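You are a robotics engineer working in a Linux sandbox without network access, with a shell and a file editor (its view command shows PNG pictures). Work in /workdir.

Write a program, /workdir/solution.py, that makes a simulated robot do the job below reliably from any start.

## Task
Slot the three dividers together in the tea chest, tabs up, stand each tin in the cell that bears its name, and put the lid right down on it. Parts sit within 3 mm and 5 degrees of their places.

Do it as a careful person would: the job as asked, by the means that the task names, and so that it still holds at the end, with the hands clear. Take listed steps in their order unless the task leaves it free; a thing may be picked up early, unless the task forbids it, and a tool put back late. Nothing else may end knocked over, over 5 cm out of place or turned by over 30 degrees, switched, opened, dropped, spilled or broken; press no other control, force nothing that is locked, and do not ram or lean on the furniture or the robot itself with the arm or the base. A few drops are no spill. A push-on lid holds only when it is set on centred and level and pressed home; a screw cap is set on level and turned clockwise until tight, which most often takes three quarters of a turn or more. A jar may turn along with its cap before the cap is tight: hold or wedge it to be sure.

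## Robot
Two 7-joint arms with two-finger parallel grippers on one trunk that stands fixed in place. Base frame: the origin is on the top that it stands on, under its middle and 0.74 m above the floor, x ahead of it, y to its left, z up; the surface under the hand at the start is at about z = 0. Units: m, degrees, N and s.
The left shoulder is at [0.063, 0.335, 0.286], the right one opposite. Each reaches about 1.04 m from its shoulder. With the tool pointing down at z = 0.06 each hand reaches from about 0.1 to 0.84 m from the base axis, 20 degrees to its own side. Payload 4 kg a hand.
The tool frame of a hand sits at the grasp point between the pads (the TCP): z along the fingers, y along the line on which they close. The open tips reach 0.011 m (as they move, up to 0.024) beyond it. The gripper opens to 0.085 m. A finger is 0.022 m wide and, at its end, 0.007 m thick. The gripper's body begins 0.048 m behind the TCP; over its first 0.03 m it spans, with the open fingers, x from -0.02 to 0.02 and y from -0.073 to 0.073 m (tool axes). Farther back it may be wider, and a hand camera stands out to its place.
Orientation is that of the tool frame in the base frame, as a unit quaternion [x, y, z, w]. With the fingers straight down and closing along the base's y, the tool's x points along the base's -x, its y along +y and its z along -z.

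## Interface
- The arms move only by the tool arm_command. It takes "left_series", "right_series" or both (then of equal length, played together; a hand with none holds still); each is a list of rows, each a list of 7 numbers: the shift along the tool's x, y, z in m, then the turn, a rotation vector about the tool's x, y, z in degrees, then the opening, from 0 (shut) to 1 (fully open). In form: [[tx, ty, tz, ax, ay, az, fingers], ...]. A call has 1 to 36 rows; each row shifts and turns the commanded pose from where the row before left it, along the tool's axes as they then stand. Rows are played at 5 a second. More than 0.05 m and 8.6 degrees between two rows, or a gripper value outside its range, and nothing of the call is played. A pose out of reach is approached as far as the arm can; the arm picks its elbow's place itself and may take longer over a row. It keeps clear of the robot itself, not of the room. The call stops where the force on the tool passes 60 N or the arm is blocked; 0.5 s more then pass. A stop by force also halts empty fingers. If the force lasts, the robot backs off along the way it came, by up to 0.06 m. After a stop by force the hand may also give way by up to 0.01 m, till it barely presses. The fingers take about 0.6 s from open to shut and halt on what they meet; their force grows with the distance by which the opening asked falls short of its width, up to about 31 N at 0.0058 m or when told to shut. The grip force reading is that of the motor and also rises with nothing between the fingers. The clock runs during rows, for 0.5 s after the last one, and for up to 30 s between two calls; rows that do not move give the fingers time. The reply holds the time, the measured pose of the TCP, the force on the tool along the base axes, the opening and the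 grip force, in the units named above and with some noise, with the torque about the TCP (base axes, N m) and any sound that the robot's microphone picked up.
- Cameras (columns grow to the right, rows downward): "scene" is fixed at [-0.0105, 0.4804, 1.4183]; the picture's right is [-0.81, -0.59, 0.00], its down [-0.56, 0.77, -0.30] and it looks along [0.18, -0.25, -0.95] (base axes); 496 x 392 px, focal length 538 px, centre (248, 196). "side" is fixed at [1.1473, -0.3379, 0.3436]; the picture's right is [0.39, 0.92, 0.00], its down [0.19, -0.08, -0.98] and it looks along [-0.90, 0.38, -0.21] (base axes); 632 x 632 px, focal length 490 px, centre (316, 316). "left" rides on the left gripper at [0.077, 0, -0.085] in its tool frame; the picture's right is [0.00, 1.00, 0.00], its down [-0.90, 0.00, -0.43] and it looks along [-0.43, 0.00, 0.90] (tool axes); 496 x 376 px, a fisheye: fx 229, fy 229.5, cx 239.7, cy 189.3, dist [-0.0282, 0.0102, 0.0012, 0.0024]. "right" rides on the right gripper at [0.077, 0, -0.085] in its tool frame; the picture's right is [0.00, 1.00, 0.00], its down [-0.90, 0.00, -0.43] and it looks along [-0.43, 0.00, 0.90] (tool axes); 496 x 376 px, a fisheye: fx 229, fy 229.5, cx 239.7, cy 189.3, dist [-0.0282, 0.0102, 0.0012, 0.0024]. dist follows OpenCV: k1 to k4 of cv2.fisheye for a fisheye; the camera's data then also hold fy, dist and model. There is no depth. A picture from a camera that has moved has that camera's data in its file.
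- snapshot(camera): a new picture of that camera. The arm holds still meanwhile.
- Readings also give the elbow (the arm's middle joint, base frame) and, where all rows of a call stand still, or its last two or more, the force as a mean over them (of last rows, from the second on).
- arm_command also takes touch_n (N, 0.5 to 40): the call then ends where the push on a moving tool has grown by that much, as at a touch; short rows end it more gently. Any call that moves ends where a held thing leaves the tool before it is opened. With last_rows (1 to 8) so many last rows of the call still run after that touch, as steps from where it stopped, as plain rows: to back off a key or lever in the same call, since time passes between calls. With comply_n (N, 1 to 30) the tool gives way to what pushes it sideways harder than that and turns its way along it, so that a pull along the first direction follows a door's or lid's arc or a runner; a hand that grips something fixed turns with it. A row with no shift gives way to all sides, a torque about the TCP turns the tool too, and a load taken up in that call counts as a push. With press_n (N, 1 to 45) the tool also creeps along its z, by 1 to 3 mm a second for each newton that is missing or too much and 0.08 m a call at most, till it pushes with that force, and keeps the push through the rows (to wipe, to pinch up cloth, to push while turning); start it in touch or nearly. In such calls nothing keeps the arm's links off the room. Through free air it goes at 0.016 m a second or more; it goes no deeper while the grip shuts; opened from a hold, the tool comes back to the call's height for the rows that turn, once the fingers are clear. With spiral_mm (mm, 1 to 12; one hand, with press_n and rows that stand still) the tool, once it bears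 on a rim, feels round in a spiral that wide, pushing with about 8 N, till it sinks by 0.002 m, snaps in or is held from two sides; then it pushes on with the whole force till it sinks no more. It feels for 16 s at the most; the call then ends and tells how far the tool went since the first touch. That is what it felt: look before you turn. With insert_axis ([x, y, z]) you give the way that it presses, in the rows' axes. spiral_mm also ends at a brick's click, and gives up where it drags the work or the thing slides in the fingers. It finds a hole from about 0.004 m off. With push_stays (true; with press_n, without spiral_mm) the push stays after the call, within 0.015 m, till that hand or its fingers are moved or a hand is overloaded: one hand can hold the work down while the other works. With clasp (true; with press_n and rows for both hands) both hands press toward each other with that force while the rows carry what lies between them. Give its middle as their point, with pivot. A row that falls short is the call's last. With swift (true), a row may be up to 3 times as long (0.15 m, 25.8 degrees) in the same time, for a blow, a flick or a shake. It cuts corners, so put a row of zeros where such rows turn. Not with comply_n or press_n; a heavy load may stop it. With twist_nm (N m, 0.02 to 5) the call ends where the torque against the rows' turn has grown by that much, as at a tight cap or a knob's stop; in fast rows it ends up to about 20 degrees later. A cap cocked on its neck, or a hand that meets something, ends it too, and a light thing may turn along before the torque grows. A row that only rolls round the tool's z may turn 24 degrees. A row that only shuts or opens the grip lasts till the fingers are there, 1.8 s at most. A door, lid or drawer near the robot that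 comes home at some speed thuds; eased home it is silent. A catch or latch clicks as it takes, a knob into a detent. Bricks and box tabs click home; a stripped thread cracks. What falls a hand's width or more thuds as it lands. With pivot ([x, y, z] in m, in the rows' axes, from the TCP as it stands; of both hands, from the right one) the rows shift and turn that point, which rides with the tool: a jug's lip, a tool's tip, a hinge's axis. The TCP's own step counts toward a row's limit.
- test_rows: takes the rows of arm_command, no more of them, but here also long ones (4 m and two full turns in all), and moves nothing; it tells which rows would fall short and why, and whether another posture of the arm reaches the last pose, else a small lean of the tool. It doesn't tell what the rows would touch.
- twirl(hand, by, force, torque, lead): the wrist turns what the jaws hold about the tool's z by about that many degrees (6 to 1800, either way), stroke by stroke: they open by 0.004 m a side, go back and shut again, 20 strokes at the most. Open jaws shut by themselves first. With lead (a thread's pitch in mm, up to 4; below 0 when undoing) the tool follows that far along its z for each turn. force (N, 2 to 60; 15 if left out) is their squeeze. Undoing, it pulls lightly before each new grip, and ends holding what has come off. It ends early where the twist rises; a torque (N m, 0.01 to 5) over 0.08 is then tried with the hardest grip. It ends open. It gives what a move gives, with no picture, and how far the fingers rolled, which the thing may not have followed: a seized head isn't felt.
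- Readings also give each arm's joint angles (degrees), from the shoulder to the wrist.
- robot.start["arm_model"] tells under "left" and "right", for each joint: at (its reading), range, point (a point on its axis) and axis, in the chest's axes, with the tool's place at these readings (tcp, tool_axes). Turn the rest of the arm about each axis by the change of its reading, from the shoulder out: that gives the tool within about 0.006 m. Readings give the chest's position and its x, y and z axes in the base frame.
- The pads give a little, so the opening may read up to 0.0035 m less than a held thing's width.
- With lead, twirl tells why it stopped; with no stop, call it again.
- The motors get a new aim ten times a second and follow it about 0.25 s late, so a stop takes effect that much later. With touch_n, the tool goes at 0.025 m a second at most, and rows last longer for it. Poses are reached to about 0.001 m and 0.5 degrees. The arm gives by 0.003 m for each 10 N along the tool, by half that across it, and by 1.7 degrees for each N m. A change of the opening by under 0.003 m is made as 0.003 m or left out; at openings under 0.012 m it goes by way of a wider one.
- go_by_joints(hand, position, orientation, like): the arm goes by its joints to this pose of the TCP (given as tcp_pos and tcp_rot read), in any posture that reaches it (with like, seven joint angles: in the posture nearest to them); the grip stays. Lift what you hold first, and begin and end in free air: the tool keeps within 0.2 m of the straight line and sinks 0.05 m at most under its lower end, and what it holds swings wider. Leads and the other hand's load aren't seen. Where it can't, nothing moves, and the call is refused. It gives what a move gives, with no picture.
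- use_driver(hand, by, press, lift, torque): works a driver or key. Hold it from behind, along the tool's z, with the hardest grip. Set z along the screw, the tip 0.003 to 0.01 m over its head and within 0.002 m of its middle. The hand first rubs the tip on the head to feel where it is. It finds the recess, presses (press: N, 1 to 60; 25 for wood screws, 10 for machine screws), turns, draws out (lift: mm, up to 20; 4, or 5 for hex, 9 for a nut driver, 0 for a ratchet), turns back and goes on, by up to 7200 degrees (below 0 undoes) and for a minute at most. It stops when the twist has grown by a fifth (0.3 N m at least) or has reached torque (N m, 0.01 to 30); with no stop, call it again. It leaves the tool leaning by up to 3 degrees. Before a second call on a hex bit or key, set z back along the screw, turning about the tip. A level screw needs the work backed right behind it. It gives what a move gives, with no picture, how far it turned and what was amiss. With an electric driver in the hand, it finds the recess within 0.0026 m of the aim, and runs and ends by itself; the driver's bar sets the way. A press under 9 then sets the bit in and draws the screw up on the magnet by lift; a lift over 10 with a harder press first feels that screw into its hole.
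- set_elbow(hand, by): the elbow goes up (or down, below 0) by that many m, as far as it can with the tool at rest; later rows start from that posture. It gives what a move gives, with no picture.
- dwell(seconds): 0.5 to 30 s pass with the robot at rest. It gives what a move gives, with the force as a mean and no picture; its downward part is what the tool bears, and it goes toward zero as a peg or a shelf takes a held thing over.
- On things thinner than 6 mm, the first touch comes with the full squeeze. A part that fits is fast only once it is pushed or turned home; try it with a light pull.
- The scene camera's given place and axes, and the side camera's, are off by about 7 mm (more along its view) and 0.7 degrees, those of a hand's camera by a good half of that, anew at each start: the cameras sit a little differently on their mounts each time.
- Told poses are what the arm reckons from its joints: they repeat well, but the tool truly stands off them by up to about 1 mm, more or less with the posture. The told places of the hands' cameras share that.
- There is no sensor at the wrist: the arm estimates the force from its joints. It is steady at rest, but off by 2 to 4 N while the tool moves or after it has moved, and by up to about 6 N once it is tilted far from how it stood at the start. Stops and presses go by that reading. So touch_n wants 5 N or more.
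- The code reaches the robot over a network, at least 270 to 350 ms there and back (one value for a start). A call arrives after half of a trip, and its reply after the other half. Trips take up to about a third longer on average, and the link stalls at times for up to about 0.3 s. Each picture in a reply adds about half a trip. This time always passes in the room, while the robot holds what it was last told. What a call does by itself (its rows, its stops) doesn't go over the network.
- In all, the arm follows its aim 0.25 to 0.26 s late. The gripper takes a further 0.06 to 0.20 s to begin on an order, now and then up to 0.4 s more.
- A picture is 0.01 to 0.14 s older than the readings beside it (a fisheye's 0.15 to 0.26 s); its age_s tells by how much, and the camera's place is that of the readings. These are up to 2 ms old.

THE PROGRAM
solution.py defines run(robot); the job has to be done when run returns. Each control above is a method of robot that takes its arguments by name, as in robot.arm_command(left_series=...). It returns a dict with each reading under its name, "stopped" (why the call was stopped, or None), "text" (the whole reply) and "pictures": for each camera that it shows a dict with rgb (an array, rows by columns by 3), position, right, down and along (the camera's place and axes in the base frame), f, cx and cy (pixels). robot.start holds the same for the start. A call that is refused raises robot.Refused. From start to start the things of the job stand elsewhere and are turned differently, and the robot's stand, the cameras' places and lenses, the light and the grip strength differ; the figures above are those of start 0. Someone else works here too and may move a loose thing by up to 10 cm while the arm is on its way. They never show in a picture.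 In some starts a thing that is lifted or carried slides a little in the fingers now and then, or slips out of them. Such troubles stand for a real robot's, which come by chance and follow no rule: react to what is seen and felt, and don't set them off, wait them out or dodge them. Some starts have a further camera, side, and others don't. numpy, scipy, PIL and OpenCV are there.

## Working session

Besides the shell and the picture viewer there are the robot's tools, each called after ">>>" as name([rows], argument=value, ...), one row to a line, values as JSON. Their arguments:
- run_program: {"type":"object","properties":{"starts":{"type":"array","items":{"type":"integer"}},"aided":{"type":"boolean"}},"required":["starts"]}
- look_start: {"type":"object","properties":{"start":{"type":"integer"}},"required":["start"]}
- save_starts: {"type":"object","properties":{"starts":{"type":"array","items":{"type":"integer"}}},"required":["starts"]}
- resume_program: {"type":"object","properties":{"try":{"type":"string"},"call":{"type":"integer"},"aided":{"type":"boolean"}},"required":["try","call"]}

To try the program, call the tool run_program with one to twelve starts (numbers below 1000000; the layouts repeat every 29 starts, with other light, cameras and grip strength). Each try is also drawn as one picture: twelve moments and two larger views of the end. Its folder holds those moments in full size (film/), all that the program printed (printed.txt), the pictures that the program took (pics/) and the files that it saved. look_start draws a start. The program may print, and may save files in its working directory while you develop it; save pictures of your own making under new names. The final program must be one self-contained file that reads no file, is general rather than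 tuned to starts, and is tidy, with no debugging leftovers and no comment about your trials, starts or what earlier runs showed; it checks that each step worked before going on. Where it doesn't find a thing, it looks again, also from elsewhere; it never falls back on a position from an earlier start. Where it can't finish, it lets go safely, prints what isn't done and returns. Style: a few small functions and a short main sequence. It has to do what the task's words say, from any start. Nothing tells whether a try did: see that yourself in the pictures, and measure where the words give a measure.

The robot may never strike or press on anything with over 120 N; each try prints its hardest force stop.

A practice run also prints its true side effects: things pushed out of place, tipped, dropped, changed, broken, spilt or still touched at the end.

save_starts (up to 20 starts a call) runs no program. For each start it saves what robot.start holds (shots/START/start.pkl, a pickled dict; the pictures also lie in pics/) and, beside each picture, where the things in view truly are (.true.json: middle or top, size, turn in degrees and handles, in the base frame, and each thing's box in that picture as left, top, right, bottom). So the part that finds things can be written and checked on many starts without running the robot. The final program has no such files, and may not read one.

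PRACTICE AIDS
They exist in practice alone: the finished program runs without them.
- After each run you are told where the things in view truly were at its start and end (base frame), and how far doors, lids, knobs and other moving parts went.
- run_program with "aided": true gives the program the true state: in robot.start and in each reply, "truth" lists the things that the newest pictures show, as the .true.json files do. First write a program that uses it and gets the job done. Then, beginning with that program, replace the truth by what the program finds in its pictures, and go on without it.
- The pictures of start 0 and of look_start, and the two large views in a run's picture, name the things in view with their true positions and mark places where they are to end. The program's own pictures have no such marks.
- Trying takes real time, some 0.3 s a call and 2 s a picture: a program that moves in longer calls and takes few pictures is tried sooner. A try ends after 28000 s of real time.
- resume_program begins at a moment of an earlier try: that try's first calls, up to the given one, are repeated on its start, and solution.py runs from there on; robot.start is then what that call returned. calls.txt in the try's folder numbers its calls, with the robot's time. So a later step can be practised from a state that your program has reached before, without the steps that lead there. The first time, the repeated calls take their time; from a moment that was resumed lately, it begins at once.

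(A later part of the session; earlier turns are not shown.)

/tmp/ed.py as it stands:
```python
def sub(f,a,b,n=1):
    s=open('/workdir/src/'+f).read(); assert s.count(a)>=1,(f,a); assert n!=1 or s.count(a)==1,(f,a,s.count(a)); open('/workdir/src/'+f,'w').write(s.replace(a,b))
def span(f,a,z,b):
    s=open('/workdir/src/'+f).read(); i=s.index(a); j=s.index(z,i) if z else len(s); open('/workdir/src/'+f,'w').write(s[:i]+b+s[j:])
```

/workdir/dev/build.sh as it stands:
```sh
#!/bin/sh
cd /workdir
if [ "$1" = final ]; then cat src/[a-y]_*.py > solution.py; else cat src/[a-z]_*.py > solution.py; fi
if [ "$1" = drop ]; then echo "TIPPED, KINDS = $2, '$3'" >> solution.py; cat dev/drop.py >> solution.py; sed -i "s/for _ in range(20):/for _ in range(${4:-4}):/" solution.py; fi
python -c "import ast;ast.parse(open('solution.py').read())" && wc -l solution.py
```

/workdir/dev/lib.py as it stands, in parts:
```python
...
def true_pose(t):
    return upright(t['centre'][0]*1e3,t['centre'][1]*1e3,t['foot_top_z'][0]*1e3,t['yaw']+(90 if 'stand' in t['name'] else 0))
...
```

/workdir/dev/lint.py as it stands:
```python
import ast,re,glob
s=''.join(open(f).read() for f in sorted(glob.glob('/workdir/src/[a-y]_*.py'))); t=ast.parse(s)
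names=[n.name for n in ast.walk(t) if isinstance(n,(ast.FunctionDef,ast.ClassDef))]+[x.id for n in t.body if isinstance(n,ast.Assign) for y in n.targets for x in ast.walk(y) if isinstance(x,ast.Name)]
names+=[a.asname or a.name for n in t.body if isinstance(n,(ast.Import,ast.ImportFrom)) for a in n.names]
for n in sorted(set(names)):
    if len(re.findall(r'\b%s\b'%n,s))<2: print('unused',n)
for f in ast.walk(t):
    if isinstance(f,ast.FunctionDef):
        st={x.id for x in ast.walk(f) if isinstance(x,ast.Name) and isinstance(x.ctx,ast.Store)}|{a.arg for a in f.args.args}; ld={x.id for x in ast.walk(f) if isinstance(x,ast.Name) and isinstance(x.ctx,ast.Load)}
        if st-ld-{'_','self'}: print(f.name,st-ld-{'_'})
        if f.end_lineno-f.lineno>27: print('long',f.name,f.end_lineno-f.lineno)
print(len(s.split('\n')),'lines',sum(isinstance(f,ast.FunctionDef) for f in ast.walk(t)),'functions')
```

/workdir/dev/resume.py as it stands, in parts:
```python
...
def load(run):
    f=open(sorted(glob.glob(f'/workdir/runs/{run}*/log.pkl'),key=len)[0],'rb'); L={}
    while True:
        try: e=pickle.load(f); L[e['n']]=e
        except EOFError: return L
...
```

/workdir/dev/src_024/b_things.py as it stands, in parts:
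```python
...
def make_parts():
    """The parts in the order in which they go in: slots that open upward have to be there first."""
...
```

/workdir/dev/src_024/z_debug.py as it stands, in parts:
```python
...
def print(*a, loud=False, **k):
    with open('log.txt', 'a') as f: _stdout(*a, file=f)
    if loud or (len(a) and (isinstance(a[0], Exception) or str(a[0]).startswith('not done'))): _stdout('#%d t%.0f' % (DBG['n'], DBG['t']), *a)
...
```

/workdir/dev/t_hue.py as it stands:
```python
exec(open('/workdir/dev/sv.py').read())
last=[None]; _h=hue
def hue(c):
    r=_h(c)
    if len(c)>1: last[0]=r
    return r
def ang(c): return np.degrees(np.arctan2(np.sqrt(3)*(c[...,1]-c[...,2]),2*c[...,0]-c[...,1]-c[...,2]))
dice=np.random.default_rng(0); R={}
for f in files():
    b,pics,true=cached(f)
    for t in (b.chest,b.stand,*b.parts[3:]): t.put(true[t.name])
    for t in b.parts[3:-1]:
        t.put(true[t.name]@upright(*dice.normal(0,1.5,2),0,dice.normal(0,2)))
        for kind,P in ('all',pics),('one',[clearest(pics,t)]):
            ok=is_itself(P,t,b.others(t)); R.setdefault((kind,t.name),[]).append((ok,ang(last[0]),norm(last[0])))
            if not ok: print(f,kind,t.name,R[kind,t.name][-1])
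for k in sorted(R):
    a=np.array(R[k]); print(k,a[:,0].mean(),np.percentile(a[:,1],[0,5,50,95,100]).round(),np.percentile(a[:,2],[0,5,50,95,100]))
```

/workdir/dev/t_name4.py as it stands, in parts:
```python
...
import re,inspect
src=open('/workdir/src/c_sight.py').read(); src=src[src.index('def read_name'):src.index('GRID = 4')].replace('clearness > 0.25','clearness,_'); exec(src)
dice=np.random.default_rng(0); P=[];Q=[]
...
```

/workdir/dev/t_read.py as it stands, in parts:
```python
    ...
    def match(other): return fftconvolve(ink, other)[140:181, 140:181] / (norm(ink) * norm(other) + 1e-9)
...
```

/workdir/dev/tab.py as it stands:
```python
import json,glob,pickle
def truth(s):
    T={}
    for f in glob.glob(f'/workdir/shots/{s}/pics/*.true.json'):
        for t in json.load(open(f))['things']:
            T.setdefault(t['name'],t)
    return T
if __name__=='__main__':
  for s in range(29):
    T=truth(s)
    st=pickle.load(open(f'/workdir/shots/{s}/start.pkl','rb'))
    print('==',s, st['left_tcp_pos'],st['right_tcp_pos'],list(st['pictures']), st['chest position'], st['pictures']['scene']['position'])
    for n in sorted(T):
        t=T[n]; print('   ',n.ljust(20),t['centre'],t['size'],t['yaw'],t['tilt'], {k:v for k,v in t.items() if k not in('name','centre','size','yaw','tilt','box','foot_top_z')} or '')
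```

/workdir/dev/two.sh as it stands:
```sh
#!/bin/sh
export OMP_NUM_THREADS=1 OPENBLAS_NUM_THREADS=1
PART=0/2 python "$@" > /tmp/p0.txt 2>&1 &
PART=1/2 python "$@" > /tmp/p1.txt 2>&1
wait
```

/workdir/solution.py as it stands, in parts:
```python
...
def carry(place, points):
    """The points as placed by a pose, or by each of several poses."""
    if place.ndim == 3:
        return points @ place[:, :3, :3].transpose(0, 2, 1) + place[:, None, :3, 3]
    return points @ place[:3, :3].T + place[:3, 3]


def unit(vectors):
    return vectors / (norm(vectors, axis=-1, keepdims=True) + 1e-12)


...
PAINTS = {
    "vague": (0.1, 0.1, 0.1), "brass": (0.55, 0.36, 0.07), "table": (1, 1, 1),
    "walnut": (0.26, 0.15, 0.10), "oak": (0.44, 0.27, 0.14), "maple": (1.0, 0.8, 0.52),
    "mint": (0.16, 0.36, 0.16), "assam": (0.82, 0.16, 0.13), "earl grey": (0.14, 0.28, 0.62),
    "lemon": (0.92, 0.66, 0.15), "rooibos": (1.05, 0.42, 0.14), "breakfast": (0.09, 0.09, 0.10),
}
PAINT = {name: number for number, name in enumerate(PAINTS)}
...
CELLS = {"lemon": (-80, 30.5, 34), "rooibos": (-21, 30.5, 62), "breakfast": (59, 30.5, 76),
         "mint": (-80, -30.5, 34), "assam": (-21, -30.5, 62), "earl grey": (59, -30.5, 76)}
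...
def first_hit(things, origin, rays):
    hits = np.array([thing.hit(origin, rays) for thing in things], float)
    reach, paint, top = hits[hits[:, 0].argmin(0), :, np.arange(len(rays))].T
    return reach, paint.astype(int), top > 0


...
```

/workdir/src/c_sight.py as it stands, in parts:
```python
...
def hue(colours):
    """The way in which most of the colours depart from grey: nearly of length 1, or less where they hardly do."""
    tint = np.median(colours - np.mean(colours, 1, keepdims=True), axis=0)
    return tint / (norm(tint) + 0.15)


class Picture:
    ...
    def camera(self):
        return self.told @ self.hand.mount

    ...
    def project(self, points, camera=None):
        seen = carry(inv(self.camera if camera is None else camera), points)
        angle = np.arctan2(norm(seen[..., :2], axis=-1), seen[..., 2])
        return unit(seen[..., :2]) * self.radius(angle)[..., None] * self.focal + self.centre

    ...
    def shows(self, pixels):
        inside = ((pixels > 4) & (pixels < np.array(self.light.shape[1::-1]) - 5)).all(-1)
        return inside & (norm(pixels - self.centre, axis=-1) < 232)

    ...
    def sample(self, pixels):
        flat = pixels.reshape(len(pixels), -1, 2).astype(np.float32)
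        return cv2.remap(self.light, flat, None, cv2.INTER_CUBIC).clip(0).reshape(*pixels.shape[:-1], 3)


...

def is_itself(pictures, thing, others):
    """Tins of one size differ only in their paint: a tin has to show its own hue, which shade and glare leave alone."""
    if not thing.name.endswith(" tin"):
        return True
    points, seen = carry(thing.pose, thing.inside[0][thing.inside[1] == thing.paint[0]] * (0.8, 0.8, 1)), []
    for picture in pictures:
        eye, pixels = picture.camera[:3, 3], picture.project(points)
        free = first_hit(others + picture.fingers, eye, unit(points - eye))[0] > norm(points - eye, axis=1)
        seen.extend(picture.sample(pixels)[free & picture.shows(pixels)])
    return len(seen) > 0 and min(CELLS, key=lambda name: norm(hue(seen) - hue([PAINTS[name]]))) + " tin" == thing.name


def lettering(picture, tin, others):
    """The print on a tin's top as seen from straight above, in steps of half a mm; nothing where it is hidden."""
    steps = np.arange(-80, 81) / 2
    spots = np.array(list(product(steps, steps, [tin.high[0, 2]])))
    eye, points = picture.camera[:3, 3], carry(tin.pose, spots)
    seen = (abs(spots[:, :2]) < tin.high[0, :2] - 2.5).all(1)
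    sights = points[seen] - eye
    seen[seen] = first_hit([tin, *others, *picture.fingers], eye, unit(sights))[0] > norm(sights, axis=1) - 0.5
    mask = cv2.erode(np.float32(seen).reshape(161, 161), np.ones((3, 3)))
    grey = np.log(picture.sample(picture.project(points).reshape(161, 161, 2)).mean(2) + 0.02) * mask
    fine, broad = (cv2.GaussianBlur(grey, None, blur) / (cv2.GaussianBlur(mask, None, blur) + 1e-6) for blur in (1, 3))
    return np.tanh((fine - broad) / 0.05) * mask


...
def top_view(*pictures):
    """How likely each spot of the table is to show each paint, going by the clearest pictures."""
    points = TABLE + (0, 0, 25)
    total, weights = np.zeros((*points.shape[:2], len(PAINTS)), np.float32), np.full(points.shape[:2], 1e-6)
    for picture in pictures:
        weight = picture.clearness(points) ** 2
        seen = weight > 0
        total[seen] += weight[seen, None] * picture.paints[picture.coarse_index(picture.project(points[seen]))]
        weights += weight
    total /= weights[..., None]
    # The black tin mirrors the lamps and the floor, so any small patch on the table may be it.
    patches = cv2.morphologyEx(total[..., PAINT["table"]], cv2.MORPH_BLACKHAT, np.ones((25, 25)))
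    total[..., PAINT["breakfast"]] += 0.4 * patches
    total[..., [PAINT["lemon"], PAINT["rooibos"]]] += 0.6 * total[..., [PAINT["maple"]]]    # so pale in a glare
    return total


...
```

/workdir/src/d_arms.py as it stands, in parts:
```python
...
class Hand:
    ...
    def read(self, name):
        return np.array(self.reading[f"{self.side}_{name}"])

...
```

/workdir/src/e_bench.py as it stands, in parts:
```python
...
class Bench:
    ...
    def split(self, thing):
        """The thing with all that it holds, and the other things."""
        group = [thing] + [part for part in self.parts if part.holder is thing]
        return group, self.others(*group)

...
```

```bash
cd /workdir; cat > /tmp/a.py <<'E'
import re,glob,numpy as np
R=[]
for f in sorted(glob.glob('/workdir/runs/02[2369]*/log.txt')):
    for l in open(f):
        m=re.match(r'\s+read_name (.*) tin True \[(.*?)\] (\S+) true \[(.*?)\] (\S+)',l)
        if m: R.append((f[14:-8],m[1],*map(float,m[2].split()),float(m[3]),*map(float,m[4].split()),float(m[5])))
A=np.array([r[2:] for r in R]); E=A[:,:3]-A[:,3:]
print(len(A),'err mean',E.mean(0).round(2),'sd',E.std(0).round(2),'pct',np.percentile(np.linalg.norm(E[:,:2],axis=1),[50,90,99,100]).round(2))
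print('measured',np.percentile(np.linalg.norm(A[:,:2],axis=1),[25,50,75,90,100]).round(2), A[:,:2].mean(0).round(2),A[:,:2].std(0).round(2))
for n in sorted({r[1] for r in R}):
    k=[r[1]==n for r in R]; print(n,E[k].mean(0).round(2),E[k].std(0).round(2))
for i in np.argsort(-np.linalg.norm(E[:,:2],axis=1))[:8]: print(R[i])
# repeats
first=[];second=[]
for a,b in zip(R,R[1:]):
    if a[:2]==b[:2]: first.append(np.hypot(*a[2:4])); second.append(np.hypot(*b[2:4]))
print(len(first),np.round(first,1),np.round(second,1))
E
python /tmp/a.py
```

```text
147 err mean [0.13 0.05 0.14] sd [0.54 0.58 0.6 ] pct [0.63 1.23 1.67 2.  ]
measured [0.65 1.07 1.66 2.06 2.86] [-0.04 -0.06] [0.96 0.92]
assam [ 0.26 -0.01  0.15] [0.45 0.42 0.54]
breakfast [0.07 0.19 0.07] [0.59 0.57 0.69]
earl grey [0.17 0.13 0.07] [0.52 0.59 0.38]
lemon [-0.09 -0.14  0.47] [0.55 0.65 0.51]
mint [ 0.25 -0.04  0.1 ] [0.42 0.62 0.51]
rooibos [0.1  0.1  0.07] [0.59 0.52 0.77]
('026_start114', 'lemon', 0.4, -0.95, -0.1, -0.27, -2.83, 0.0)
('029_start131', 'rooibos', 2.07, 0.24, 1.6, 0.36, 0.65, 3.0)
('026_start114', 'mint', -0.66, -2.4, 1.9, -0.6, -3.96, 2.0)
('029_start124', 'assam', 0.09, 0.18, -0.3, -1.03, -0.8, 0.0)
('029_start124', 'earl grey', -0.74, 0.39, -0.6, -1.98, -0.38, -1.0)
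('029_start124', 'assam', -1.36, -1.58, -0.5, -2.1, -2.76, -1.0)
('029_start134', 'breakfast', -1.61, 1.54, -0.1, -0.69, 0.51, -1.0)
('029_start134', 'earl grey', 0.46, 1.6, 0.2, 0.04, 0.31, 0.0)
33 [1.9 2.3 2.2 2.5 2.9 1.8 2.6 1.7 1.9 1.7 2.5 2.3 2.1 2.  2.1 2.1 2.5 2.1
 1.8 1.9 1.9 2.2 2.  1.7 1.9 2.1 1.8 1.9 2.1 1.9 2.2 2.  2.1] [0.5 0.8 0.9 0.3 0.3 0.7 0.4 0.3 0.1 0.7 1.2 0.5 0.5 0.3 0.2 0.4 0.6 0.2
 0.6 0.6 0.5 0.9 0.5 0.8 0.1 0.5 0.6 0.8 0.5 0.6 0.4 0.2 0.6]
```

```bash
cd /workdir; cat > /tmp/a.py <<'E'
exec(open('/workdir/dev/lib.py').read())
N=0
for f in sorted(glob.glob('/workdir/runs/01[4-9]*/log.pkl')+glob.glob('/workdir/runs/02*/log.pkl')):
    run=f.split('/')[-2]; L=load(run); hist={}
    for n,e in L.items():
        T={t['name']:t for t in e['truth'] or []}
        if 'tea chest' not in T: continue
        for p in PARTS if 'PARTS' in globals() else (PARTS:=make_parts()):
            if p.kind!='tin': continue
            if e['things'][p.name][0]!='chest': hist.pop(p.name,None); continue
            if p.name in T:
                t,c=T[p.name],T['tea chest']; off=(inv(true_pose(c)@p.home)@true_pose(t))[:3,3]; a=(t['yaw']-c['yaw']+45)%90-45
                hist.setdefault(p.name,[]).append((n,*off[:2],a,c['centre'][0]*1e3,c['centre'][1]*1e3))
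    for k,h in hist.items():
        h=np.array(h); N+=1
        i=min(3,len(h)-1)
        if norm(h[-1,1:3]-h[i,1:3])>1.6 or abs(h[-1,3]-h[i,3])>2: 
            j=np.argmax(norm(np.diff(h[i:,1:4],axis=0),axis=1))+i
            print(run,k,h[i],h[-1],'jump at',h[j,0],h[j+1,0])
print(N)
E
python /tmp/a.py; grep -l -E 'chest is not where' runs/*/printed.txt
```

```text
398
runs/012_start2/printed.txt
```

```bash
cd /workdir; python - <<'E'
exec(open('dev/ed.py').read())
sub('c_sight.py','''    total[..., [PAINT["lemon"], PAINT["rooibos"]]] += 0.6 * total[..., [PAINT["maple"]]]    # so pale in a glare
''','''    # In a glare, the yellow tin and the orange one are as pale as maple.
    total[..., [PAINT["lemon"], PAINT["rooibos"]]] += 0.6 * total[..., [PAINT["maple"]]]
''')
span('c_sight.py','def is_itself(','def lettering(','''def is_itself(pictures, thing, others):
    """Whether a tin shows its own hue, which shade and glare leave alone. Any other thing is told by its shape."""
    if not thing.name.endswith(" tin"):
        return True
    points, paints = thing.inside
    points, seen = carry(thing.pose, points[paints != PAINT["brass"]] * (0.8, 0.8, 1)), []
    for picture in pictures:
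        eye, pixels = picture.camera[:3, 3], picture.project(points)
        free = first_hit(others + picture.fingers, eye, unit(points - eye))[0] > norm(points - eye, axis=1)
        seen.extend(picture.sample(pixels)[free & picture.shows(pixels)])
    return bool(seen) and min(CELLS, key=lambda name: norm(hue(seen) - hue([PAINTS[name]]))) + " tin" == thing.name


''')
E
sh dev/two.sh dev/t_hue.py; cat /tmp/p0.txt /tmp/p1.txt | awk '{print $(NF-10)}' | sort | uniq -c | head; grep -c ') 1.0 ' /tmp/p0.txt /tmp/p1.txt; sh dev/build.sh final; python dev/lint.py; awk 'length>120' solution.py | wc -l; cp -r src dev/src_030; md5sum solution.py
```

```text
     21 1.0
      2 [15.
      1 [37.
/tmp/p0.txt:12
/tmp/p1.txt:12
1600 solution.py
unused run
long outline 28
long fit 33
long likely_places 29
long likely_poses 31
long install 28
1601 lines 159 functions
0
fc8f0222fba1406ec2313d0e92c9893b  solution.py
```

>>> run_program(starts=[136,137,138,139,140,141,142,143,144,145,146,147])

```text
start 136: the program ran to its end; ended at 907 s after 279 calls; force stops 0; side effects: none; picture: runs/030_start136/film.png
truly, at the start (base frame, m): tea chest middle [0.329, -0.006, 0.027], turned 78.0 degrees; mint tin middle [0.409, 0.464, 0.031], turned 96.0 degrees; assam tin middle [0.374, 0.349, 0.031], turned 38.0 degrees; earl grey tin middle [0.116, 0.109, 0.031], turned -120.0 degrees; lemon tin middle [0.31, 0.262, 0.031], turned -119.0 degrees; rooibos tin middle [0.19, 0.243, 0.031], turned -162.0 degrees; breakfast tin middle [0.542, 0.291, 0.031], turned 31.0 degrees; twin tab divider middle [0.29, -0.213, 0.035], turned -177.0 degrees; long divider middle [0.287, -0.168, 0.035], turned -177.0 degrees; middle tab divider middle [0.293, -0.258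, 0.035], turned -177.0 degrees; tea chest lid middle [0.35, -0.434, 0.028], turned 28.0 degrees; divider stand middle [0.29, -0.213, 0.011], turned 93.0 degrees
truly, at the end (base frame, m): tea chest middle [0.33, -0.006, 0.027], turned 78.0 degrees; mint tin middle [0.345, -0.092, 0.041], turned 78.0 degrees; assam tin middle [0.357, -0.035, 0.041], turned 78.0 degrees; earl grey tin middle [0.372, 0.045, 0.041], turned -102.0 degrees; lemon tin middle [0.284, -0.078, 0.041], turned -102.0 degrees; rooibos tin middle [0.295, -0.021, 0.041], turned 78.0 degrees; breakfast tin middle [0.313, 0.058, 0.041], turned 78.0 degrees; twin tab divider middle [0.318, -0.063, 0.039], turned 168.0 degrees; long divider middle [0.33, -0.006, 0.039], turned 78.0 degrees; middle tab divider middle [0.333, 0.009, 0.039], turned 168.0 degrees; tea chest lid middle [0.33, -0.006, 0.074], turned 78.0 degrees; divider stand middle [0.29, -0.213, 0.011], turned 94.0 degrees; mug middle [0.06, -0.55, 0.048], turned -140.0 degrees; mug middle [0.06, 0.55, 0.048], turned -140.0 degrees
the lemon tin slipped out of the fingers
the rooibos tin was missed by the fingers

start 137: the program ran to its end; ended at 838 s after 260 calls; force stops 0; side effects: none; picture: runs/030_start137/film.png
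truly, at the start (base frame, m): tea chest middle [0.268, 0.062, 0.027], turned -153.0 degrees; mint tin middle [0.231, -0.379, 0.031], turned 35.0 degrees; assam tin middle [0.252, -0.248, 0.031], turned -103.0 degrees; earl grey tin middle [0.373, -0.164, 0.031], turned -120.0 degrees; lemon tin middle [0.226, -0.135, 0.031], turned -137.0 degrees; rooibos tin middle [0.448, -0.326, 0.031], turned 2.0 degrees; breakfast tin middle [0.126, -0.229, 0.031], turned 81.0 degrees; twin tab divider middle [0.302, 0.286, 0.035], turned -2.0 degrees; long divider middle [0.301, 0.241, 0.035], turned -2.0 degrees; middle tab divider middle [0.304, 0.331, 0.035], turned -2.0 degrees; tea chest lid middle [0.49, 0.395, 0.028], turned 85.0 degrees; divider stand middle [0.302, 0.286, 0.011], turned -92.0 degrees; mug middle [0.59, -0.5, 0.048], turned 40.0 degrees; mug middle [0.59, 0.6, 0.048], turned 40.0 degrees
truly, at the end (base frame, m): tea chest middle [0.269, 0.062, 0.027], turned -153.0 degrees; mint tin middle [0.327, 0.127, 0.041], turned 28.0 degrees; assam tin middle [0.274, 0.1, 0.041], turned 26.0 degrees; earl grey tin middle [0.203, 0.063, 0.041], turned 28.0 degrees; lemon tin middle [0.355, 0.073, 0.041], turned 27.0 degrees; rooibos tin middle [0.302, 0.046, 0.041], turned -152.0 degrees; breakfast tin middle [0.231, 0.009, 0.041], turned 29.0 degrees; twin tab divider middle [0.32, 0.089, 0.039], turned -62.0 degrees; long divider middle [0.269, 0.062, 0.039], turned -153.0 degrees; middle tab divider middle [0.255, 0.055, 0.039], turned -63.0 degrees; tea chest lid middle [0.269, 0.062, 0.074], turned 27.0 degrees; mug middle [0.59, -0.5, 0.048], turned 40.0 degrees; mug middle [0.59, 0.6, 0.048], turned 40.0 degrees; divider stand middle [0.302, 0.286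, 0.011], turned -92.0 degrees
the breakfast tin slipped out of the fingers

start 138: the program ran to its end; ended at 677 s after 213 calls; force stops 0; side effects: none; picture: runs/030_start138/film.png
truly, at the start (base frame, m): tea chest middle [0.333, 0.044, 0.027], turned 92.0 degrees; mint tin middle [0.234, 0.478, 0.031], turned 119.0 degrees; assam tin middle [0.378, 0.318, 0.031], turned 11.0 degrees; earl grey tin middle [0.212, 0.225, 0.031], turned 132.0 degrees; lemon tin middle [0.456, 0.125, 0.031], turned 78.0 degrees; rooibos tin middle [0.222, 0.333, 0.031], turned -90.0 degrees; breakfast tin middle [0.391, 0.461, 0.031], turned 112.0 degrees; twin tab divider middle [0.422, -0.17, 0.035], turned -171.0 degrees; long divider middle [0.415, -0.126, 0.035], turned -171.0 degrees; middle tab divider middle [0.429, -0.215, 0.035], turned -171.0 degrees; tea chest lid middle [0.434, -0.398, 0.028], turned -63.0 degrees; divider stand middle [0.422, -0.17, 0.011], turned 99.0 degrees
truly, at the end (base frame, m): tea chest middle [0.333, 0.043, 0.027], turned 92.0 degrees; mint tin middle [0.366, -0.036, 0.041], turned 92.0 degrees; assam tin middle [0.364, 0.024, 0.041], turned 93.0 degrees; earl grey tin middle [0.362, 0.102, 0.041], turned 92.0 degrees; lemon tin middle [0.306, -0.038, 0.041], turned 92.0 degrees; rooibos tin middle [0.302, 0.02, 0.041], turned -88.0 degrees; breakfast tin middle [0.302, 0.1, 0.041], turned 92.0 degrees; twin tab divider middle [0.335, -0.014, 0.039], turned -178.0 degrees; long divider middle [0.333, 0.043, 0.039], turned 92.0 degrees; middle tab divider middle [0.332, 0.059, 0.039], turned -177.0 degrees; tea chest lid middle [0.333, 0.044, 0.074], turned -88.0 degrees; mug middle [0.06, -0.5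, 0.048], turned -140.0 degrees; mug middle [0.06, 0.6, 0.048], turned -140.0 degrees; divider stand middle [0.422, -0.17, 0.011], turned 99.0 degrees

start 139: the program ran to its end; ended at 686 s after 233 calls; force stops 0; side effects: none; picture: runs/030_start139/film.png
truly, at the start (base frame, m): tea chest middle [0.364, -0.039, 0.027], turned 176.0 degrees; mint tin middle [0.536, -0.404, 0.031], turned 8.0 degrees; assam tin middle [0.333, -0.272, 0.031], turned 169.0 degrees; earl grey tin middle [0.481, -0.208, 0.031], turned 55.0 degrees; lemon tin middle [0.208, -0.235, 0.031], turned 145.0 degrees; rooibos tin middle [0.304, -0.382, 0.031], turned -8.0 degrees; breakfast tin middle [0.192, -0.432, 0.031], turned 78.0 degrees; twin tab divider middle [0.326, 0.16, 0.035], turned -5.0 degrees; long divider middle [0.323, 0.115, 0.035], turned -5.0 degrees; middle tab divider middle [0.33, 0.205, 0.035], turned -5.0 degrees; tea chest lid middle [0.331, 0.374, 0.028], turned -101.0 degrees; divider stand middle [0.326, 0.16, 0.011], turned -95.0 degrees
truly, at the end (base frame, m): tea chest middle [0.364, -0.039, 0.027], turned 175.0 degrees; mint tin middle [0.446, -0.015, 0.041], turned -4.0 degrees; assam tin middle [0.388, -0.008, 0.041], turned -5.0 degrees; earl grey tin middle [0.308, -0.004, 0.041], turned 176.0 degrees; lemon tin middle [0.442, -0.074, 0.041], turned -5.0 degrees; rooibos tin middle [0.384, -0.071, 0.041], turned 177.0 degrees; breakfast tin middle [0.305, -0.065, 0.041], turned 176.0 degrees; twin tab divider middle [0.422, -0.043, 0.039], turned -95.0 degrees; long divider middle [0.364, -0.039, 0.039], turned 175.0 degrees; middle tab divider middle [0.349, -0.038, 0.039], turned -95.0 degrees; tea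 chest lid middle [0.364, -0.039, 0.074], turned 175.0 degrees; mug middle [0.59, 0.5, 0.048], turned 40.0 degrees; mug middle [0.59, -0.6, 0.048], turned 40.0 degrees; divider stand middle [0.326, 0.16, 0.011], turned -95.0 degrees

start 140: the program ran to its end; ended at 694 s after 224 calls; force stops 0; side effects: none; picture: runs/030_start140/film.png
truly, at the start (base frame, m): tea chest middle [0.307, -0.011, 0.027], turned 86.0 degrees; mint tin middle [0.162, 0.375, 0.031], turned 67.0 degrees; assam tin middle [0.409, 0.342, 0.031], turned 24.0 degrees; earl grey tin middle [0.164, 0.104, 0.031], turned 9.0 degrees; lemon tin middle [0.251, 0.194, 0.031], turned 142.0 degrees; rooibos tin middle [0.122, 0.201, 0.031], turned 0.0 degrees; breakfast tin middle [0.298, 0.429, 0.031], turned -40.0 degrees; twin tab divider middle [0.363, -0.211, 0.035], turned 180.0 degrees; long divider middle [0.363, -0.166, 0.035], turned 180.0 degrees; middle tab divider middle [0.363, -0.256, 0.035], turned 180.0 degrees; tea chest lid middle [0.407, -0.395, 0.028], turned -163.0 degrees; divider stand middle [0.363, -0.211, 0.011], turned 90.0 degrees
truly, at the end (base frame, m): tea chest middle [0.308, -0.011, 0.027], turned 86.0 degrees; mint tin middle [0.332, -0.093, 0.041], turned -94.0 degrees; assam tin middle [0.337, -0.035, 0.041], turned 86.0 degrees; earl grey tin middle [0.342, 0.046, 0.041], turned 87.0 degrees; lemon tin middle [0.272, -0.087, 0.041], turned 86.0 degrees; rooibos tin middle [0.276, -0.029, 0.041], turned 86.0 degrees; breakfast tin middle [0.281, 0.05, 0.041], turned -94.0 degrees; twin tab divider middle [0.304, -0.068, 0.039], turned 176.0 degrees; long divider middle [0.308, -0.011, 0.039], turned 86.0 degrees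; middle tab divider middle [0.309, 0.004, 0.039], turned 176.0 degrees; tea chest lid middle [0.308, -0.01, 0.074], turned -94.0 degrees; divider stand middle [0.363, -0.211, 0.011], turned 90.0 degrees; mug middle [0.06, -0.55, 0.048], turned -140.0 degrees; mug middle [0.06, 0.55, 0.048], turned -140.0 degrees

start 141: the program ran to its end; ended at 910 s after 269 calls; force stops 0; side effects: none; picture: runs/030_start141/film.png
truly, at the start (base frame, m): tea chest middle [0.387, 0.076, 0.027], turned -6.0 degrees; mint tin middle [0.371, 0.346, 0.031], turned -125.0 degrees; assam tin middle [0.279, 0.262, 0.031], turned 35.0 degrees; earl grey tin middle [0.151, 0.183, 0.031], turned 39.0 degrees; lemon tin middle [0.439, 0.23, 0.031], turned -11.0 degrees; rooibos tin middle [0.19, 0.392, 0.031], turned 33.0 degrees; breakfast tin middle [0.489, 0.533, 0.031], turned -138.0 degrees; twin tab divider middle [0.357, -0.169, 0.035], turned -158.0 degrees; long divider middle [0.34, -0.127, 0.035], turned -158.0 degrees; middle tab divider middle [0.373, -0.21, 0.035], turned -158.0 degrees; tea chest lid middle [0.377, -0.372, 0.028], turned -160.0 degrees; divider stand middle [0.357, -0.169, 0.011], turned 112.0 degrees
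truly, at the end (base frame, m): tea chest middle [0.386, 0.075, 0.027], turned -6.0 degrees; mint tin middle [0.303, 0.054, 0.041], turned 173.0 degrees; assam tin middle [0.363, 0.048, 0.041], turned -6.0 degrees; earl grey tin middle [0.442, 0.039, 0.041], turned -6.0 degrees; lemon tin middle [0.31, 0.115, 0.041], turned 175.0 degrees; rooibos tin middle [0.369, 0.108, 0.041], turned -7.0 degrees; breakfast tin middle [0.449, 0.1, 0.041], turned 174.0 degrees; twin tab divider middle [0.329, 0.081, 0.039], turned 84.0 degrees; long divider middle [0.386, 0.075, 0.039], turned -6.0 degrees; middle tab divider middle [0.401, 0.073, 0.039], turned 84.0 degrees; tea chest lid middle [0.387, 0.076, 0.074], turned -6.0 degrees; mug middle [0.06, -0.5, 0.048], turned -140.0 degrees; mug middle [0.06, 0.6, 0.048], turned -140.0 degrees; divider stand middle [0.357, -0.168, 0.011], turned 111.0 degrees
the long divider slipped out of the fingers
the assam tin slipped out of the fingers

start 142: the program ran to its end; ended at 823 s after 254 calls; force stops 0; side effects: none; picture: runs/030_start142/film.png
truly, at the start (base frame, m): tea chest middle [0.313, 0.142, 0.027], turned -85.0 degrees; mint tin middle [0.526, -0.167, 0.031], turned 104.0 degrees; assam tin middle [0.272, -0.184, 0.031], turned -105.0 degrees; earl grey tin middle [0.549, 0.107, 0.031], turned -63.0 degrees; lemon tin middle [0.184, -0.021, 0.031], turned -3.0 degrees; rooibos tin middle [0.484, 0.001, 0.031], turned -94.0 degrees; breakfast tin middle [0.149, -0.232, 0.031], turned -116.0 degrees; twin tab divider middle [0.406, 0.385, 0.035], turned 1.0 degrees; long divider middle [0.407, 0.34, 0.035], turned 1.0 degrees; middle tab divider middle [0.405, 0.43, 0.035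], turned 1.0 degrees; tea chest lid middle [0.288, 0.599, 0.028], turned -119.0 degrees; divider stand middle [0.406, 0.385, 0.011], turned -89.0 degrees; mug middle [0.59, 0.7, 0.048], turned 40.0 degrees
truly, at the end (base frame, m): tea chest middle [0.313, 0.142, 0.027], turned -85.0 degrees; mint tin middle [0.276, 0.22, 0.041], turned -85.0 degrees; assam tin middle [0.281, 0.159, 0.041], turned -84.0 degrees; earl grey tin middle [0.287, 0.08, 0.041], turned 95.0 degrees; lemon tin middle [0.337, 0.223, 0.041], turned -85.0 degrees; rooibos tin middle [0.341, 0.165, 0.041], turned 95.0 degrees; breakfast tin middle [0.349, 0.084, 0.041], turned 93.0 degrees; twin tab divider middle [0.308, 0.199, 0.039], turned 5.0 degrees; long divider middle [0.313, 0.142, 0.039], turned -85.0 degrees; middle tab divider middle [0.314, 0.127, 0.039], turned 5.0 degrees; tea chest lid middle [0.314, 0.142, 0.074], turned 95.0 degrees; divider stand middle [0.406, 0.385, 0.011], turned -89.0 degrees; mug middle [0.59, -0.4, 0.048], turned 40.0 degrees; mug middle [0.59, 0.7, 0.048], turned 40.0 degrees
the mint tin slipped out of the fingers

start 143: the program ran to its end; ended at 706 s after 228 calls; force stops 0; side effects: none; picture: runs/030_start143/film.png
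truly, at the start (base frame, m): tea chest middle [0.384, -0.03, 0.027], turned 4.0 degrees; mint tin middle [0.524, -0.408, 0.031], turned 4.0 degrees; assam tin middle [0.261, -0.294, 0.031], turned 88.0 degrees; earl grey tin middle [0.449, -0.17, 0.031], turned 8.0 degrees; lemon tin middle [0.3, -0.197, 0.031], turned 99.0 degrees; rooibos tin middle [0.418, -0.277, 0.031], turned 131.0 degrees; breakfast tin middle [0.173, -0.35, 0.031], turned 57.0 degrees; twin tab divider middle [0.445, 0.151, 0.035], turned 9.0 degrees; long divider middle [0.452, 0.107, 0.035], turned 9.0 degrees; middle tab divider middle [0.439, 0.196, 0.035], turned 9.0 degrees; tea chest lid middle [0.386, 0.407, 0.028], turned -177.0 degrees; mug middle [0.59, -0.6, 0.048], turned 40.0 degrees; divider stand middle [0.445, 0.151, 0.011], turned -81.0 degrees
truly, at the end (base frame, m): tea chest middle [0.384, -0.03, 0.027], turned 4.0 degrees; mint tin middle [0.307, -0.067, 0.041], turned 6.0 degrees; assam tin middle [0.365, -0.061, 0.041], turned 5.0 degrees; earl grey tin middle [0.445, -0.057, 0.041], turned 4.0 degrees; lemon tin middle [0.302, -0.005, 0.041], turned 3.0 degrees; rooibos tin middle [0.36, -0.001, 0.041], turned 4.0 degrees; breakfast tin middle [0.44, 0.005, 0.041], turned 3.0 degrees; twin tab divider middle [0.326, -0.035, 0.039], turned -86.0 degrees; long divider middle [0.383, -0.03, 0.039], turned 5.0 degrees; middle tab divider middle [0.399, -0.029, 0.039], turned -86.0 degrees; tea chest lid middle [0.384, -0.031, 0.074], turned -176.0 degrees; mug middle [0.59, 0.5, 0.048], turned 40.0 degrees; mug middle [0.59, -0.6, 0.048], turned 40.0 degrees; divider stand middle [0.445, 0.152, 0.011], turned -81.0 degrees

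start 144: the program ran to its end; ended at 770 s after 233 calls; force stops 0; side effects: none; picture: runs/030_start144/film.png
truly, at the start (base frame, m): tea chest middle [0.332, 0.059, 0.027], turned -89.0 degrees; mint tin middle [0.353, -0.33, 0.031], turned -58.0 degrees; assam tin middle [0.25, -0.25, 0.031], turned 32.0 degrees; earl grey tin middle [0.536, 0.011, 0.031], turned -65.0 degrees; lemon tin middle [0.17, -0.016, 0.031], turned 20.0 degrees; rooibos tin middle [0.488, -0.288, 0.031], turned -145.0 degrees; breakfast tin middle [0.25, -0.408, 0.031], turned -169.0 degrees; twin tab divider middle [0.275, 0.272, 0.035], turned 3.0 degrees; long divider middle [0.277, 0.227, 0.035], turned 3.0 degrees; middle tab divider middle [0.273, 0.317, 0.035], turned 3.0 degrees; tea chest lid middle [0.233, 0.499, 0.028], turned -70.0 degrees; divider stand middle [0.275, 0.272, 0.011], turned -87.0 degrees; mug middle [0.59, 0.6, 0.048], turned 40.0 degrees
truly, at the end (base frame, m): tea chest middle [0.332, 0.059, 0.027], turned -89.0 degrees; mint tin middle [0.298, 0.139, 0.041], turned 91.0 degrees; assam tin middle [0.3, 0.079, 0.041], turned -89.0 degrees; earl grey tin middle [0.302, -0.001, 0.041], turned 91.0 degrees; lemon tin middle [0.359, 0.14, 0.041], turned -89.0 degrees; rooibos tin middle [0.36, 0.082, 0.041], turned 92.0 degrees; breakfast tin middle [0.362, 0.002, 0.041], turned -89.0 degrees; twin tab divider middle [0.331, 0.116, 0.039], turned 1.0 degrees; long divider middle [0.331, 0.059, 0.039], turned -89.0 degrees; middle tab divider middle [0.332, 0.044, 0.039], turned 1.0 degrees; tea chest lid middle [0.331, 0.059, 0.074], turned 91.0 degrees; mug middle [0.59, -0.5, 0.048], turned 40.0 degrees; mug middle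 [0.59, 0.6, 0.048], turned 40.0 degrees; divider stand middle [0.275, 0.272, 0.011], turned -88.0 degrees
the breakfast tin was missed by the fingers

start 145: the program ran to its end; ended at 690 s after 229 calls; force stops 0; side effects: none; picture: runs/030_start145/film.png
truly, at the start (base frame, m): tea chest middle [0.267, 0.061, 0.027], turned 86.0 degrees; mint tin middle [0.07, 0.437, 0.031], turned -166.0 degrees; assam tin middle [0.364, 0.367, 0.031], turned 121.0 degrees; earl grey tin middle [0.124, 0.124, 0.031], turned -140.0 degrees; lemon tin middle [0.447, 0.256, 0.031], turned -176.0 degrees; rooibos tin middle [0.186, 0.281, 0.031], turned -58.0 degrees; breakfast tin middle [0.409, 0.481, 0.031], turned -148.0 degrees; twin tab divider middle [0.246, -0.149, 0.035], turned 178.0 degrees; long divider middle [0.247, -0.104, 0.035], turned 178.0 degrees; middle tab divider middle [0.244, -0.194, 0.035], turned 178.0 degrees; tea chest lid middle [0.322, -0.343, 0.028], turned 166.0 degrees; divider stand middle [0.246, -0.149, 0.011], turned 88.0 degrees
truly, at the end (base frame, m): tea chest middle [0.267, 0.061, 0.027], turned 86.0 degrees; mint tin middle [0.293, -0.023, 0.041], turned 86.0 degrees; assam tin middle [0.297, 0.036, 0.041], turned 86.0 degrees; earl grey tin middle [0.302, 0.116, 0.041], turned -94.0 degrees; lemon tin middle [0.23, -0.017, 0.041], turned 85.0 degrees; rooibos tin middle [0.236, 0.041, 0.041], turned -94.0 degrees; breakfast tin middle [0.242, 0.12, 0.041], turned 86.0 degrees; twin tab divider middle [0.263, 0.003, 0.039], turned 176.0 degrees; long divider middle [0.268, 0.061, 0.039], turned 86.0 degrees; middle tab divider middle [0.268, 0.076, 0.039], turned 176.0 degrees; tea chest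 lid middle [0.268, 0.061, 0.074], turned 86.0 degrees; mug middle [0.01, -0.5, 0.048], turned -140.0 degrees

start 146: the program ran to its end; ended at 763 s after 252 calls; force stops 0; side effects: none; picture: runs/030_start146/film.png
truly, at the start (base frame, m): tea chest middle [0.327, 0.039, 0.027], turned -106.0 degrees; mint tin middle [0.372, -0.26, 0.031], turned -113.0 degrees; assam tin middle [0.176, -0.192, 0.031], turned -71.0 degrees; earl grey tin middle [0.394, -0.152, 0.031], turned -101.0 degrees; lemon tin middle [0.288, -0.185, 0.031], turned 82.0 degrees; rooibos tin middle [0.488, -0.235, 0.031], turned -166.0 degrees; breakfast tin middle [0.289, -0.454, 0.031], turned 103.0 degrees; twin tab divider middle [0.252, 0.273, 0.035], turned 9.0 degrees; long divider middle [0.259, 0.228, 0.035], turned 9.0 degrees; middle tab divider middle [0.245, 0.317, 0.035], turned 9.0 degrees; tea chest lid middle [0.345, 0.434, 0.028], turned -178.0 degrees; divider stand middle [0.252, 0.273, 0.011], turned -81.0 degrees; mug middle [0.59, -0.5, 0.048], turned 40.0 degrees
truly, at the end (base frame, m): tea chest middle [0.327, 0.039, 0.027], turned -106.0 degrees; mint tin middle [0.319, 0.124, 0.041], turned 75.0 degrees; assam tin middle [0.305, 0.068, 0.041], turned -106.0 degrees; earl grey tin middle [0.282, -0.009, 0.041], turned 74.0 degrees; lemon tin middle [0.379, 0.108, 0.041], turned -106.0 degrees; rooibos tin middle [0.363, 0.051, 0.041], turned 74.0 degrees; breakfast tin middle [0.342, -0.026, 0.041], turned -106.0 degrees; twin tab divider middle [0.344, 0.094, 0.039], turned -16.0 degrees; long divider middle [0.328, 0.039, 0.039], turned -106.0 degrees; middle tab divider middle [0.323, 0.024, 0.039], turned -16.0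 degrees; tea chest lid middle [0.328, 0.039, 0.074], turned -106.0 degrees; mug middle [0.59, -0.5, 0.048], turned 40.0 degrees; mug middle [0.59, 0.6, 0.048], turned 40.0 degrees; divider stand middle [0.252, 0.273, 0.011], turned -80.0 degrees

start 147: the program ran to its end; ended at 950 s after 285 calls; force stops 0; side effects: none; picture: runs/030_start147/film.png
truly, at the start (base frame, m): tea chest middle [0.263, -0.025, 0.027], turned -171.0 degrees; mint tin middle [0.169, 0.451, 0.031], turned 41.0 degrees; assam tin middle [0.424, 0.278, 0.031], turned -58.0 degrees; earl grey tin middle [0.027, 0.111, 0.031], turned 95.0 degrees; lemon tin middle [0.366, 0.192, 0.031], turned 115.0 degrees; rooibos tin middle [0.271, 0.217, 0.031], turned 13.0 degrees; breakfast tin middle [0.265, 0.329, 0.031], turned 91.0 degrees; twin tab divider middle [0.246, -0.214, 0.035], turned 174.0 degrees; long divider middle [0.25, -0.17, 0.035], turned 174.0 degrees; middle tab divider middle [0.242, -0.259, 0.035], turned 174.0 degrees; tea chest lid middle [0.328, -0.44, 0.028], turned -133.0 degrees; divider stand middle [0.246, -0.214, 0.011], turned 84.0 degrees
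truly, at the end (base frame, m): tea chest middle [0.263, -0.025, 0.027], turned -171.0 degrees; mint tin middle [0.338, 0.018, 0.041], turned 9.0 degrees; assam tin middle [0.281, 0.009, 0.041], turned 9.0 degrees; earl grey tin middle [0.201, -0.004, 0.041], turned -171.0 degrees; lemon tin middle [0.348, -0.042, 0.041], turned -170.0 degrees; rooibos tin middle [0.288, -0.052, 0.041], turned 10.0 degrees; breakfast tin middle [0.211, -0.064, 0.041], turned 9.0 degrees; twin tab divider middle [0.32, -0.016, 0.039], turned -81.0 degrees; long divider middle [0.264, -0.025, 0.039], turned -171.0 degrees; middle tab divider middle [0.248, -0.027, 0.039], turned 99.0 degrees; tea chest lid middle [0.264, -0.024, 0.074], turned 9.0 degrees; divider stand middle [0.246, -0.214, 0.011], turned 84.0 degrees; mug middle [0.01, -0.55, 0.048], turned -140.0 degrees; mug middle [0.01, 0.55, 0.048], turned -140.0 degrees
the rooibos tin slipped out of the fingers
the rooibos tin slipped out of the fingers
the rooibos tin slipped out of the fingers
```

```bash
cd /workdir; grep -rl "truly" runs/030_start136 | head; cat > dev/ends.py <<'E'
"""ends.py FILE: lines 'start: chest x y yaw; mint; assam; earl; lemon; rooibos; breakfast; twin; long; middle; lid' (mm)"""
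import sys,numpy as np
H=[(-80,-30.5,0),(-21,-30.5,0),(59,-30.5,0),(-80,30.5,0),(-21,30.5,0),(59,30.5,0),(-57.5,0,90),(0,0,0),(15.5,0,90),(0,0,0)]
for l in open(sys.argv[1]):
    n,r=l.split(':'); v=np.array([x.split() for x in r.split(';')],float); c=v[0]; a=np.radians(c[2]); R=np.array([[np.cos(a),np.sin(a)],[-np.sin(a),np.cos(a)]])
    d=[np.linalg.norm(R@(p[:2]-c[:2])-h[:2]) for p,h in zip(v[1:],H)]; t=[(p[2]-c[2]-h[2]+90)%180-90 for p,h in zip(v[1:],H)]
    print(n,' '.join('%.1f/%+d'%x for x in zip(d,t)),'| max %.1f mm %d deg'%(max(d),max(map(abs,t))))
E
cat > /tmp/e30.txt <<'E'
136: 330 -6 78; 345 -92 78; 357 -35 78; 372 45 -102; 284 -78 -102; 295 -21 78; 313 58 78; 318 -63 168; 330 -6 78; 333 9 168; 330 -6 78
137: 269 62 -153; 327 127 28; 274 100 26; 203 63 28; 355 73 27; 302 46 -152; 231 9 29; 320 89 -62; 269 62 -153; 255 55 -63; 269 62 27
138: 333 43 92; 366 -36 92; 364 24 93; 362 102 92; 306 -38 92; 302 20 -88; 302 100 92; 335 -14 -178; 333 43 92; 332 59 -177; 333 44 -88
139: 364 -39 175; 446 -15 -4; 388 -8 -5; 308 -4 176; 442 -74 -5; 384 -71 177; 305 -65 176; 422 -43 -95; 364 -39 175; 349 -38 -95; 364 -39 175
140: 308 -11 86; 332 -93 -94; 337 -35 86; 342 46 87; 272 -87 86; 276 -29 86; 281 50 -94; 304 -68 176; 308 -11 86; 309 4 176; 308 -10 -94
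141: 386 75 -6; 303 54 173; 363 48 -6; 442 39 -6; 310 115 175; 369 108 -7; 449 100 174; 329 81 84; 386 75 -6; 401 73 84; 387 76 -6
142: 313 142 -85; 276 220 -85; 281 159 -84; 287 80 95; 337 223 -85; 341 165 95; 349 84 93; 308 199 5; 313 142 -85; 314 127 5; 314 142 95
143: 384 -30 4; 307 -67 6; 365 -61 5; 445 -57 4; 302 -5 3; 360 -1 4; 440 5 3; 326 -35 -86; 383 -30 5; 399 -29 -86; 384 -31 -176
144: 332 59 -89; 298 139 91; 300 79 -89; 302 -1 91; 359 140 -89; 360 82 92; 362 2 -89; 331 116 1; 331 59 -89; 332 44 1; 331 59 91
145: 267 61 86; 293 -23 86; 297 36 86; 302 116 -94; 230 -17 85; 236 41 -94; 242 120 86; 263 3 176; 268 61 86; 268 76 176; 268 61 86
146: 327 39 -106; 319 124 75; 305 68 -106; 282 -9 74; 379 108 -106; 363 51 74; 342 -26 -106; 344 94 -16; 328 39 -106; 323 24 -16; 328 39 -106
147: 263 -25 -171; 338 18 9; 281 9 9; 201 -4 -171; 348 -42 -170; 288 -52 10; 211 -64 9; 320 -16 -81; 264 -25 -171; 248 -27 99; 264 -24 9
E
python dev/ends.py /tmp/e30.txt
```

```text
136 2.3/+0 2.6/+0 0.4/+0 0.5/+0 1.1/+0 0.6/+0 0.8/+0 0.0/+0 0.3/+0 0.0/+0 | max 2.6 mm 0 deg
137 1.6/+1 1.3/-1 0.7/+1 2.1/+0 1.7/+1 1.2/+2 0.9/+1 0.0/+0 0.2/+0 0.0/+0 | max 2.1 mm 2 deg
138 0.3/+0 0.9/+1 1.2/+0 0.7/+0 1.6/+0 1.8/+0 0.5/+0 0.0/+0 0.7/+1 1.0/+0 | max 1.8 mm 1 deg
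139 0.7/+1 2.5/+0 0.5/+1 2.5/+0 1.8/+2 2.5/+1 1.2/+0 0.0/+0 0.6/+0 0.0/+0 | max 2.5 mm 2 deg
140 0.8/+0 0.9/+0 0.6/+1 1.7/+0 0.8/+0 0.7/+0 0.4/+0 0.0/+0 0.5/+0 1.0/+0 | max 1.7 mm 1 deg
141 1.0/-1 1.6/+0 0.7/+0 1.4/+1 0.8/-1 1.4/+0 0.2/+0 0.0/+0 0.6/+0 1.4/+0 | max 1.6 mm 1 deg
142 1.0/+0 1.3/+1 0.9/+0 1.5/+0 0.8/+0 1.9/-2 0.3/+0 0.0/+0 0.6/+0 1.0/+0 | max 1.9 mm 2 deg
143 1.2/+2 0.9/+1 0.7/+0 0.2/-1 0.9/+0 0.9/-1 1.2/+0 1.0/+1 0.5/+0 1.0/+0 | max 1.2 mm 2 deg
144 2.2/+0 1.2/+0 0.7/+0 2.2/+0 2.6/+1 2.1/+0 0.5/+0 1.0/+0 0.6/+0 1.0/+0 | max 2.6 mm 1 deg
145 2.4/+0 2.2/+0 1.8/+0 1.0/-1 1.5/+0 2.4/+0 0.6/+0 1.0/+0 0.5/+0 1.0/+0 | max 2.4 mm 1 deg
146 0.8/+1 1.6/+0 0.7/+0 0.8/+0 0.9/+0 1.9/+0 1.2/+0 1.0/+0 0.3/+0 1.0/+0 | max 1.9 mm 1 deg
147 0.8/+0 2.1/+0 1.1/+0 1.4/+1 0.5/+1 1.5/+0 0.2/+0 1.0/+0 0.5/+0 1.4/+0 | max 2.1 mm 1 deg
```

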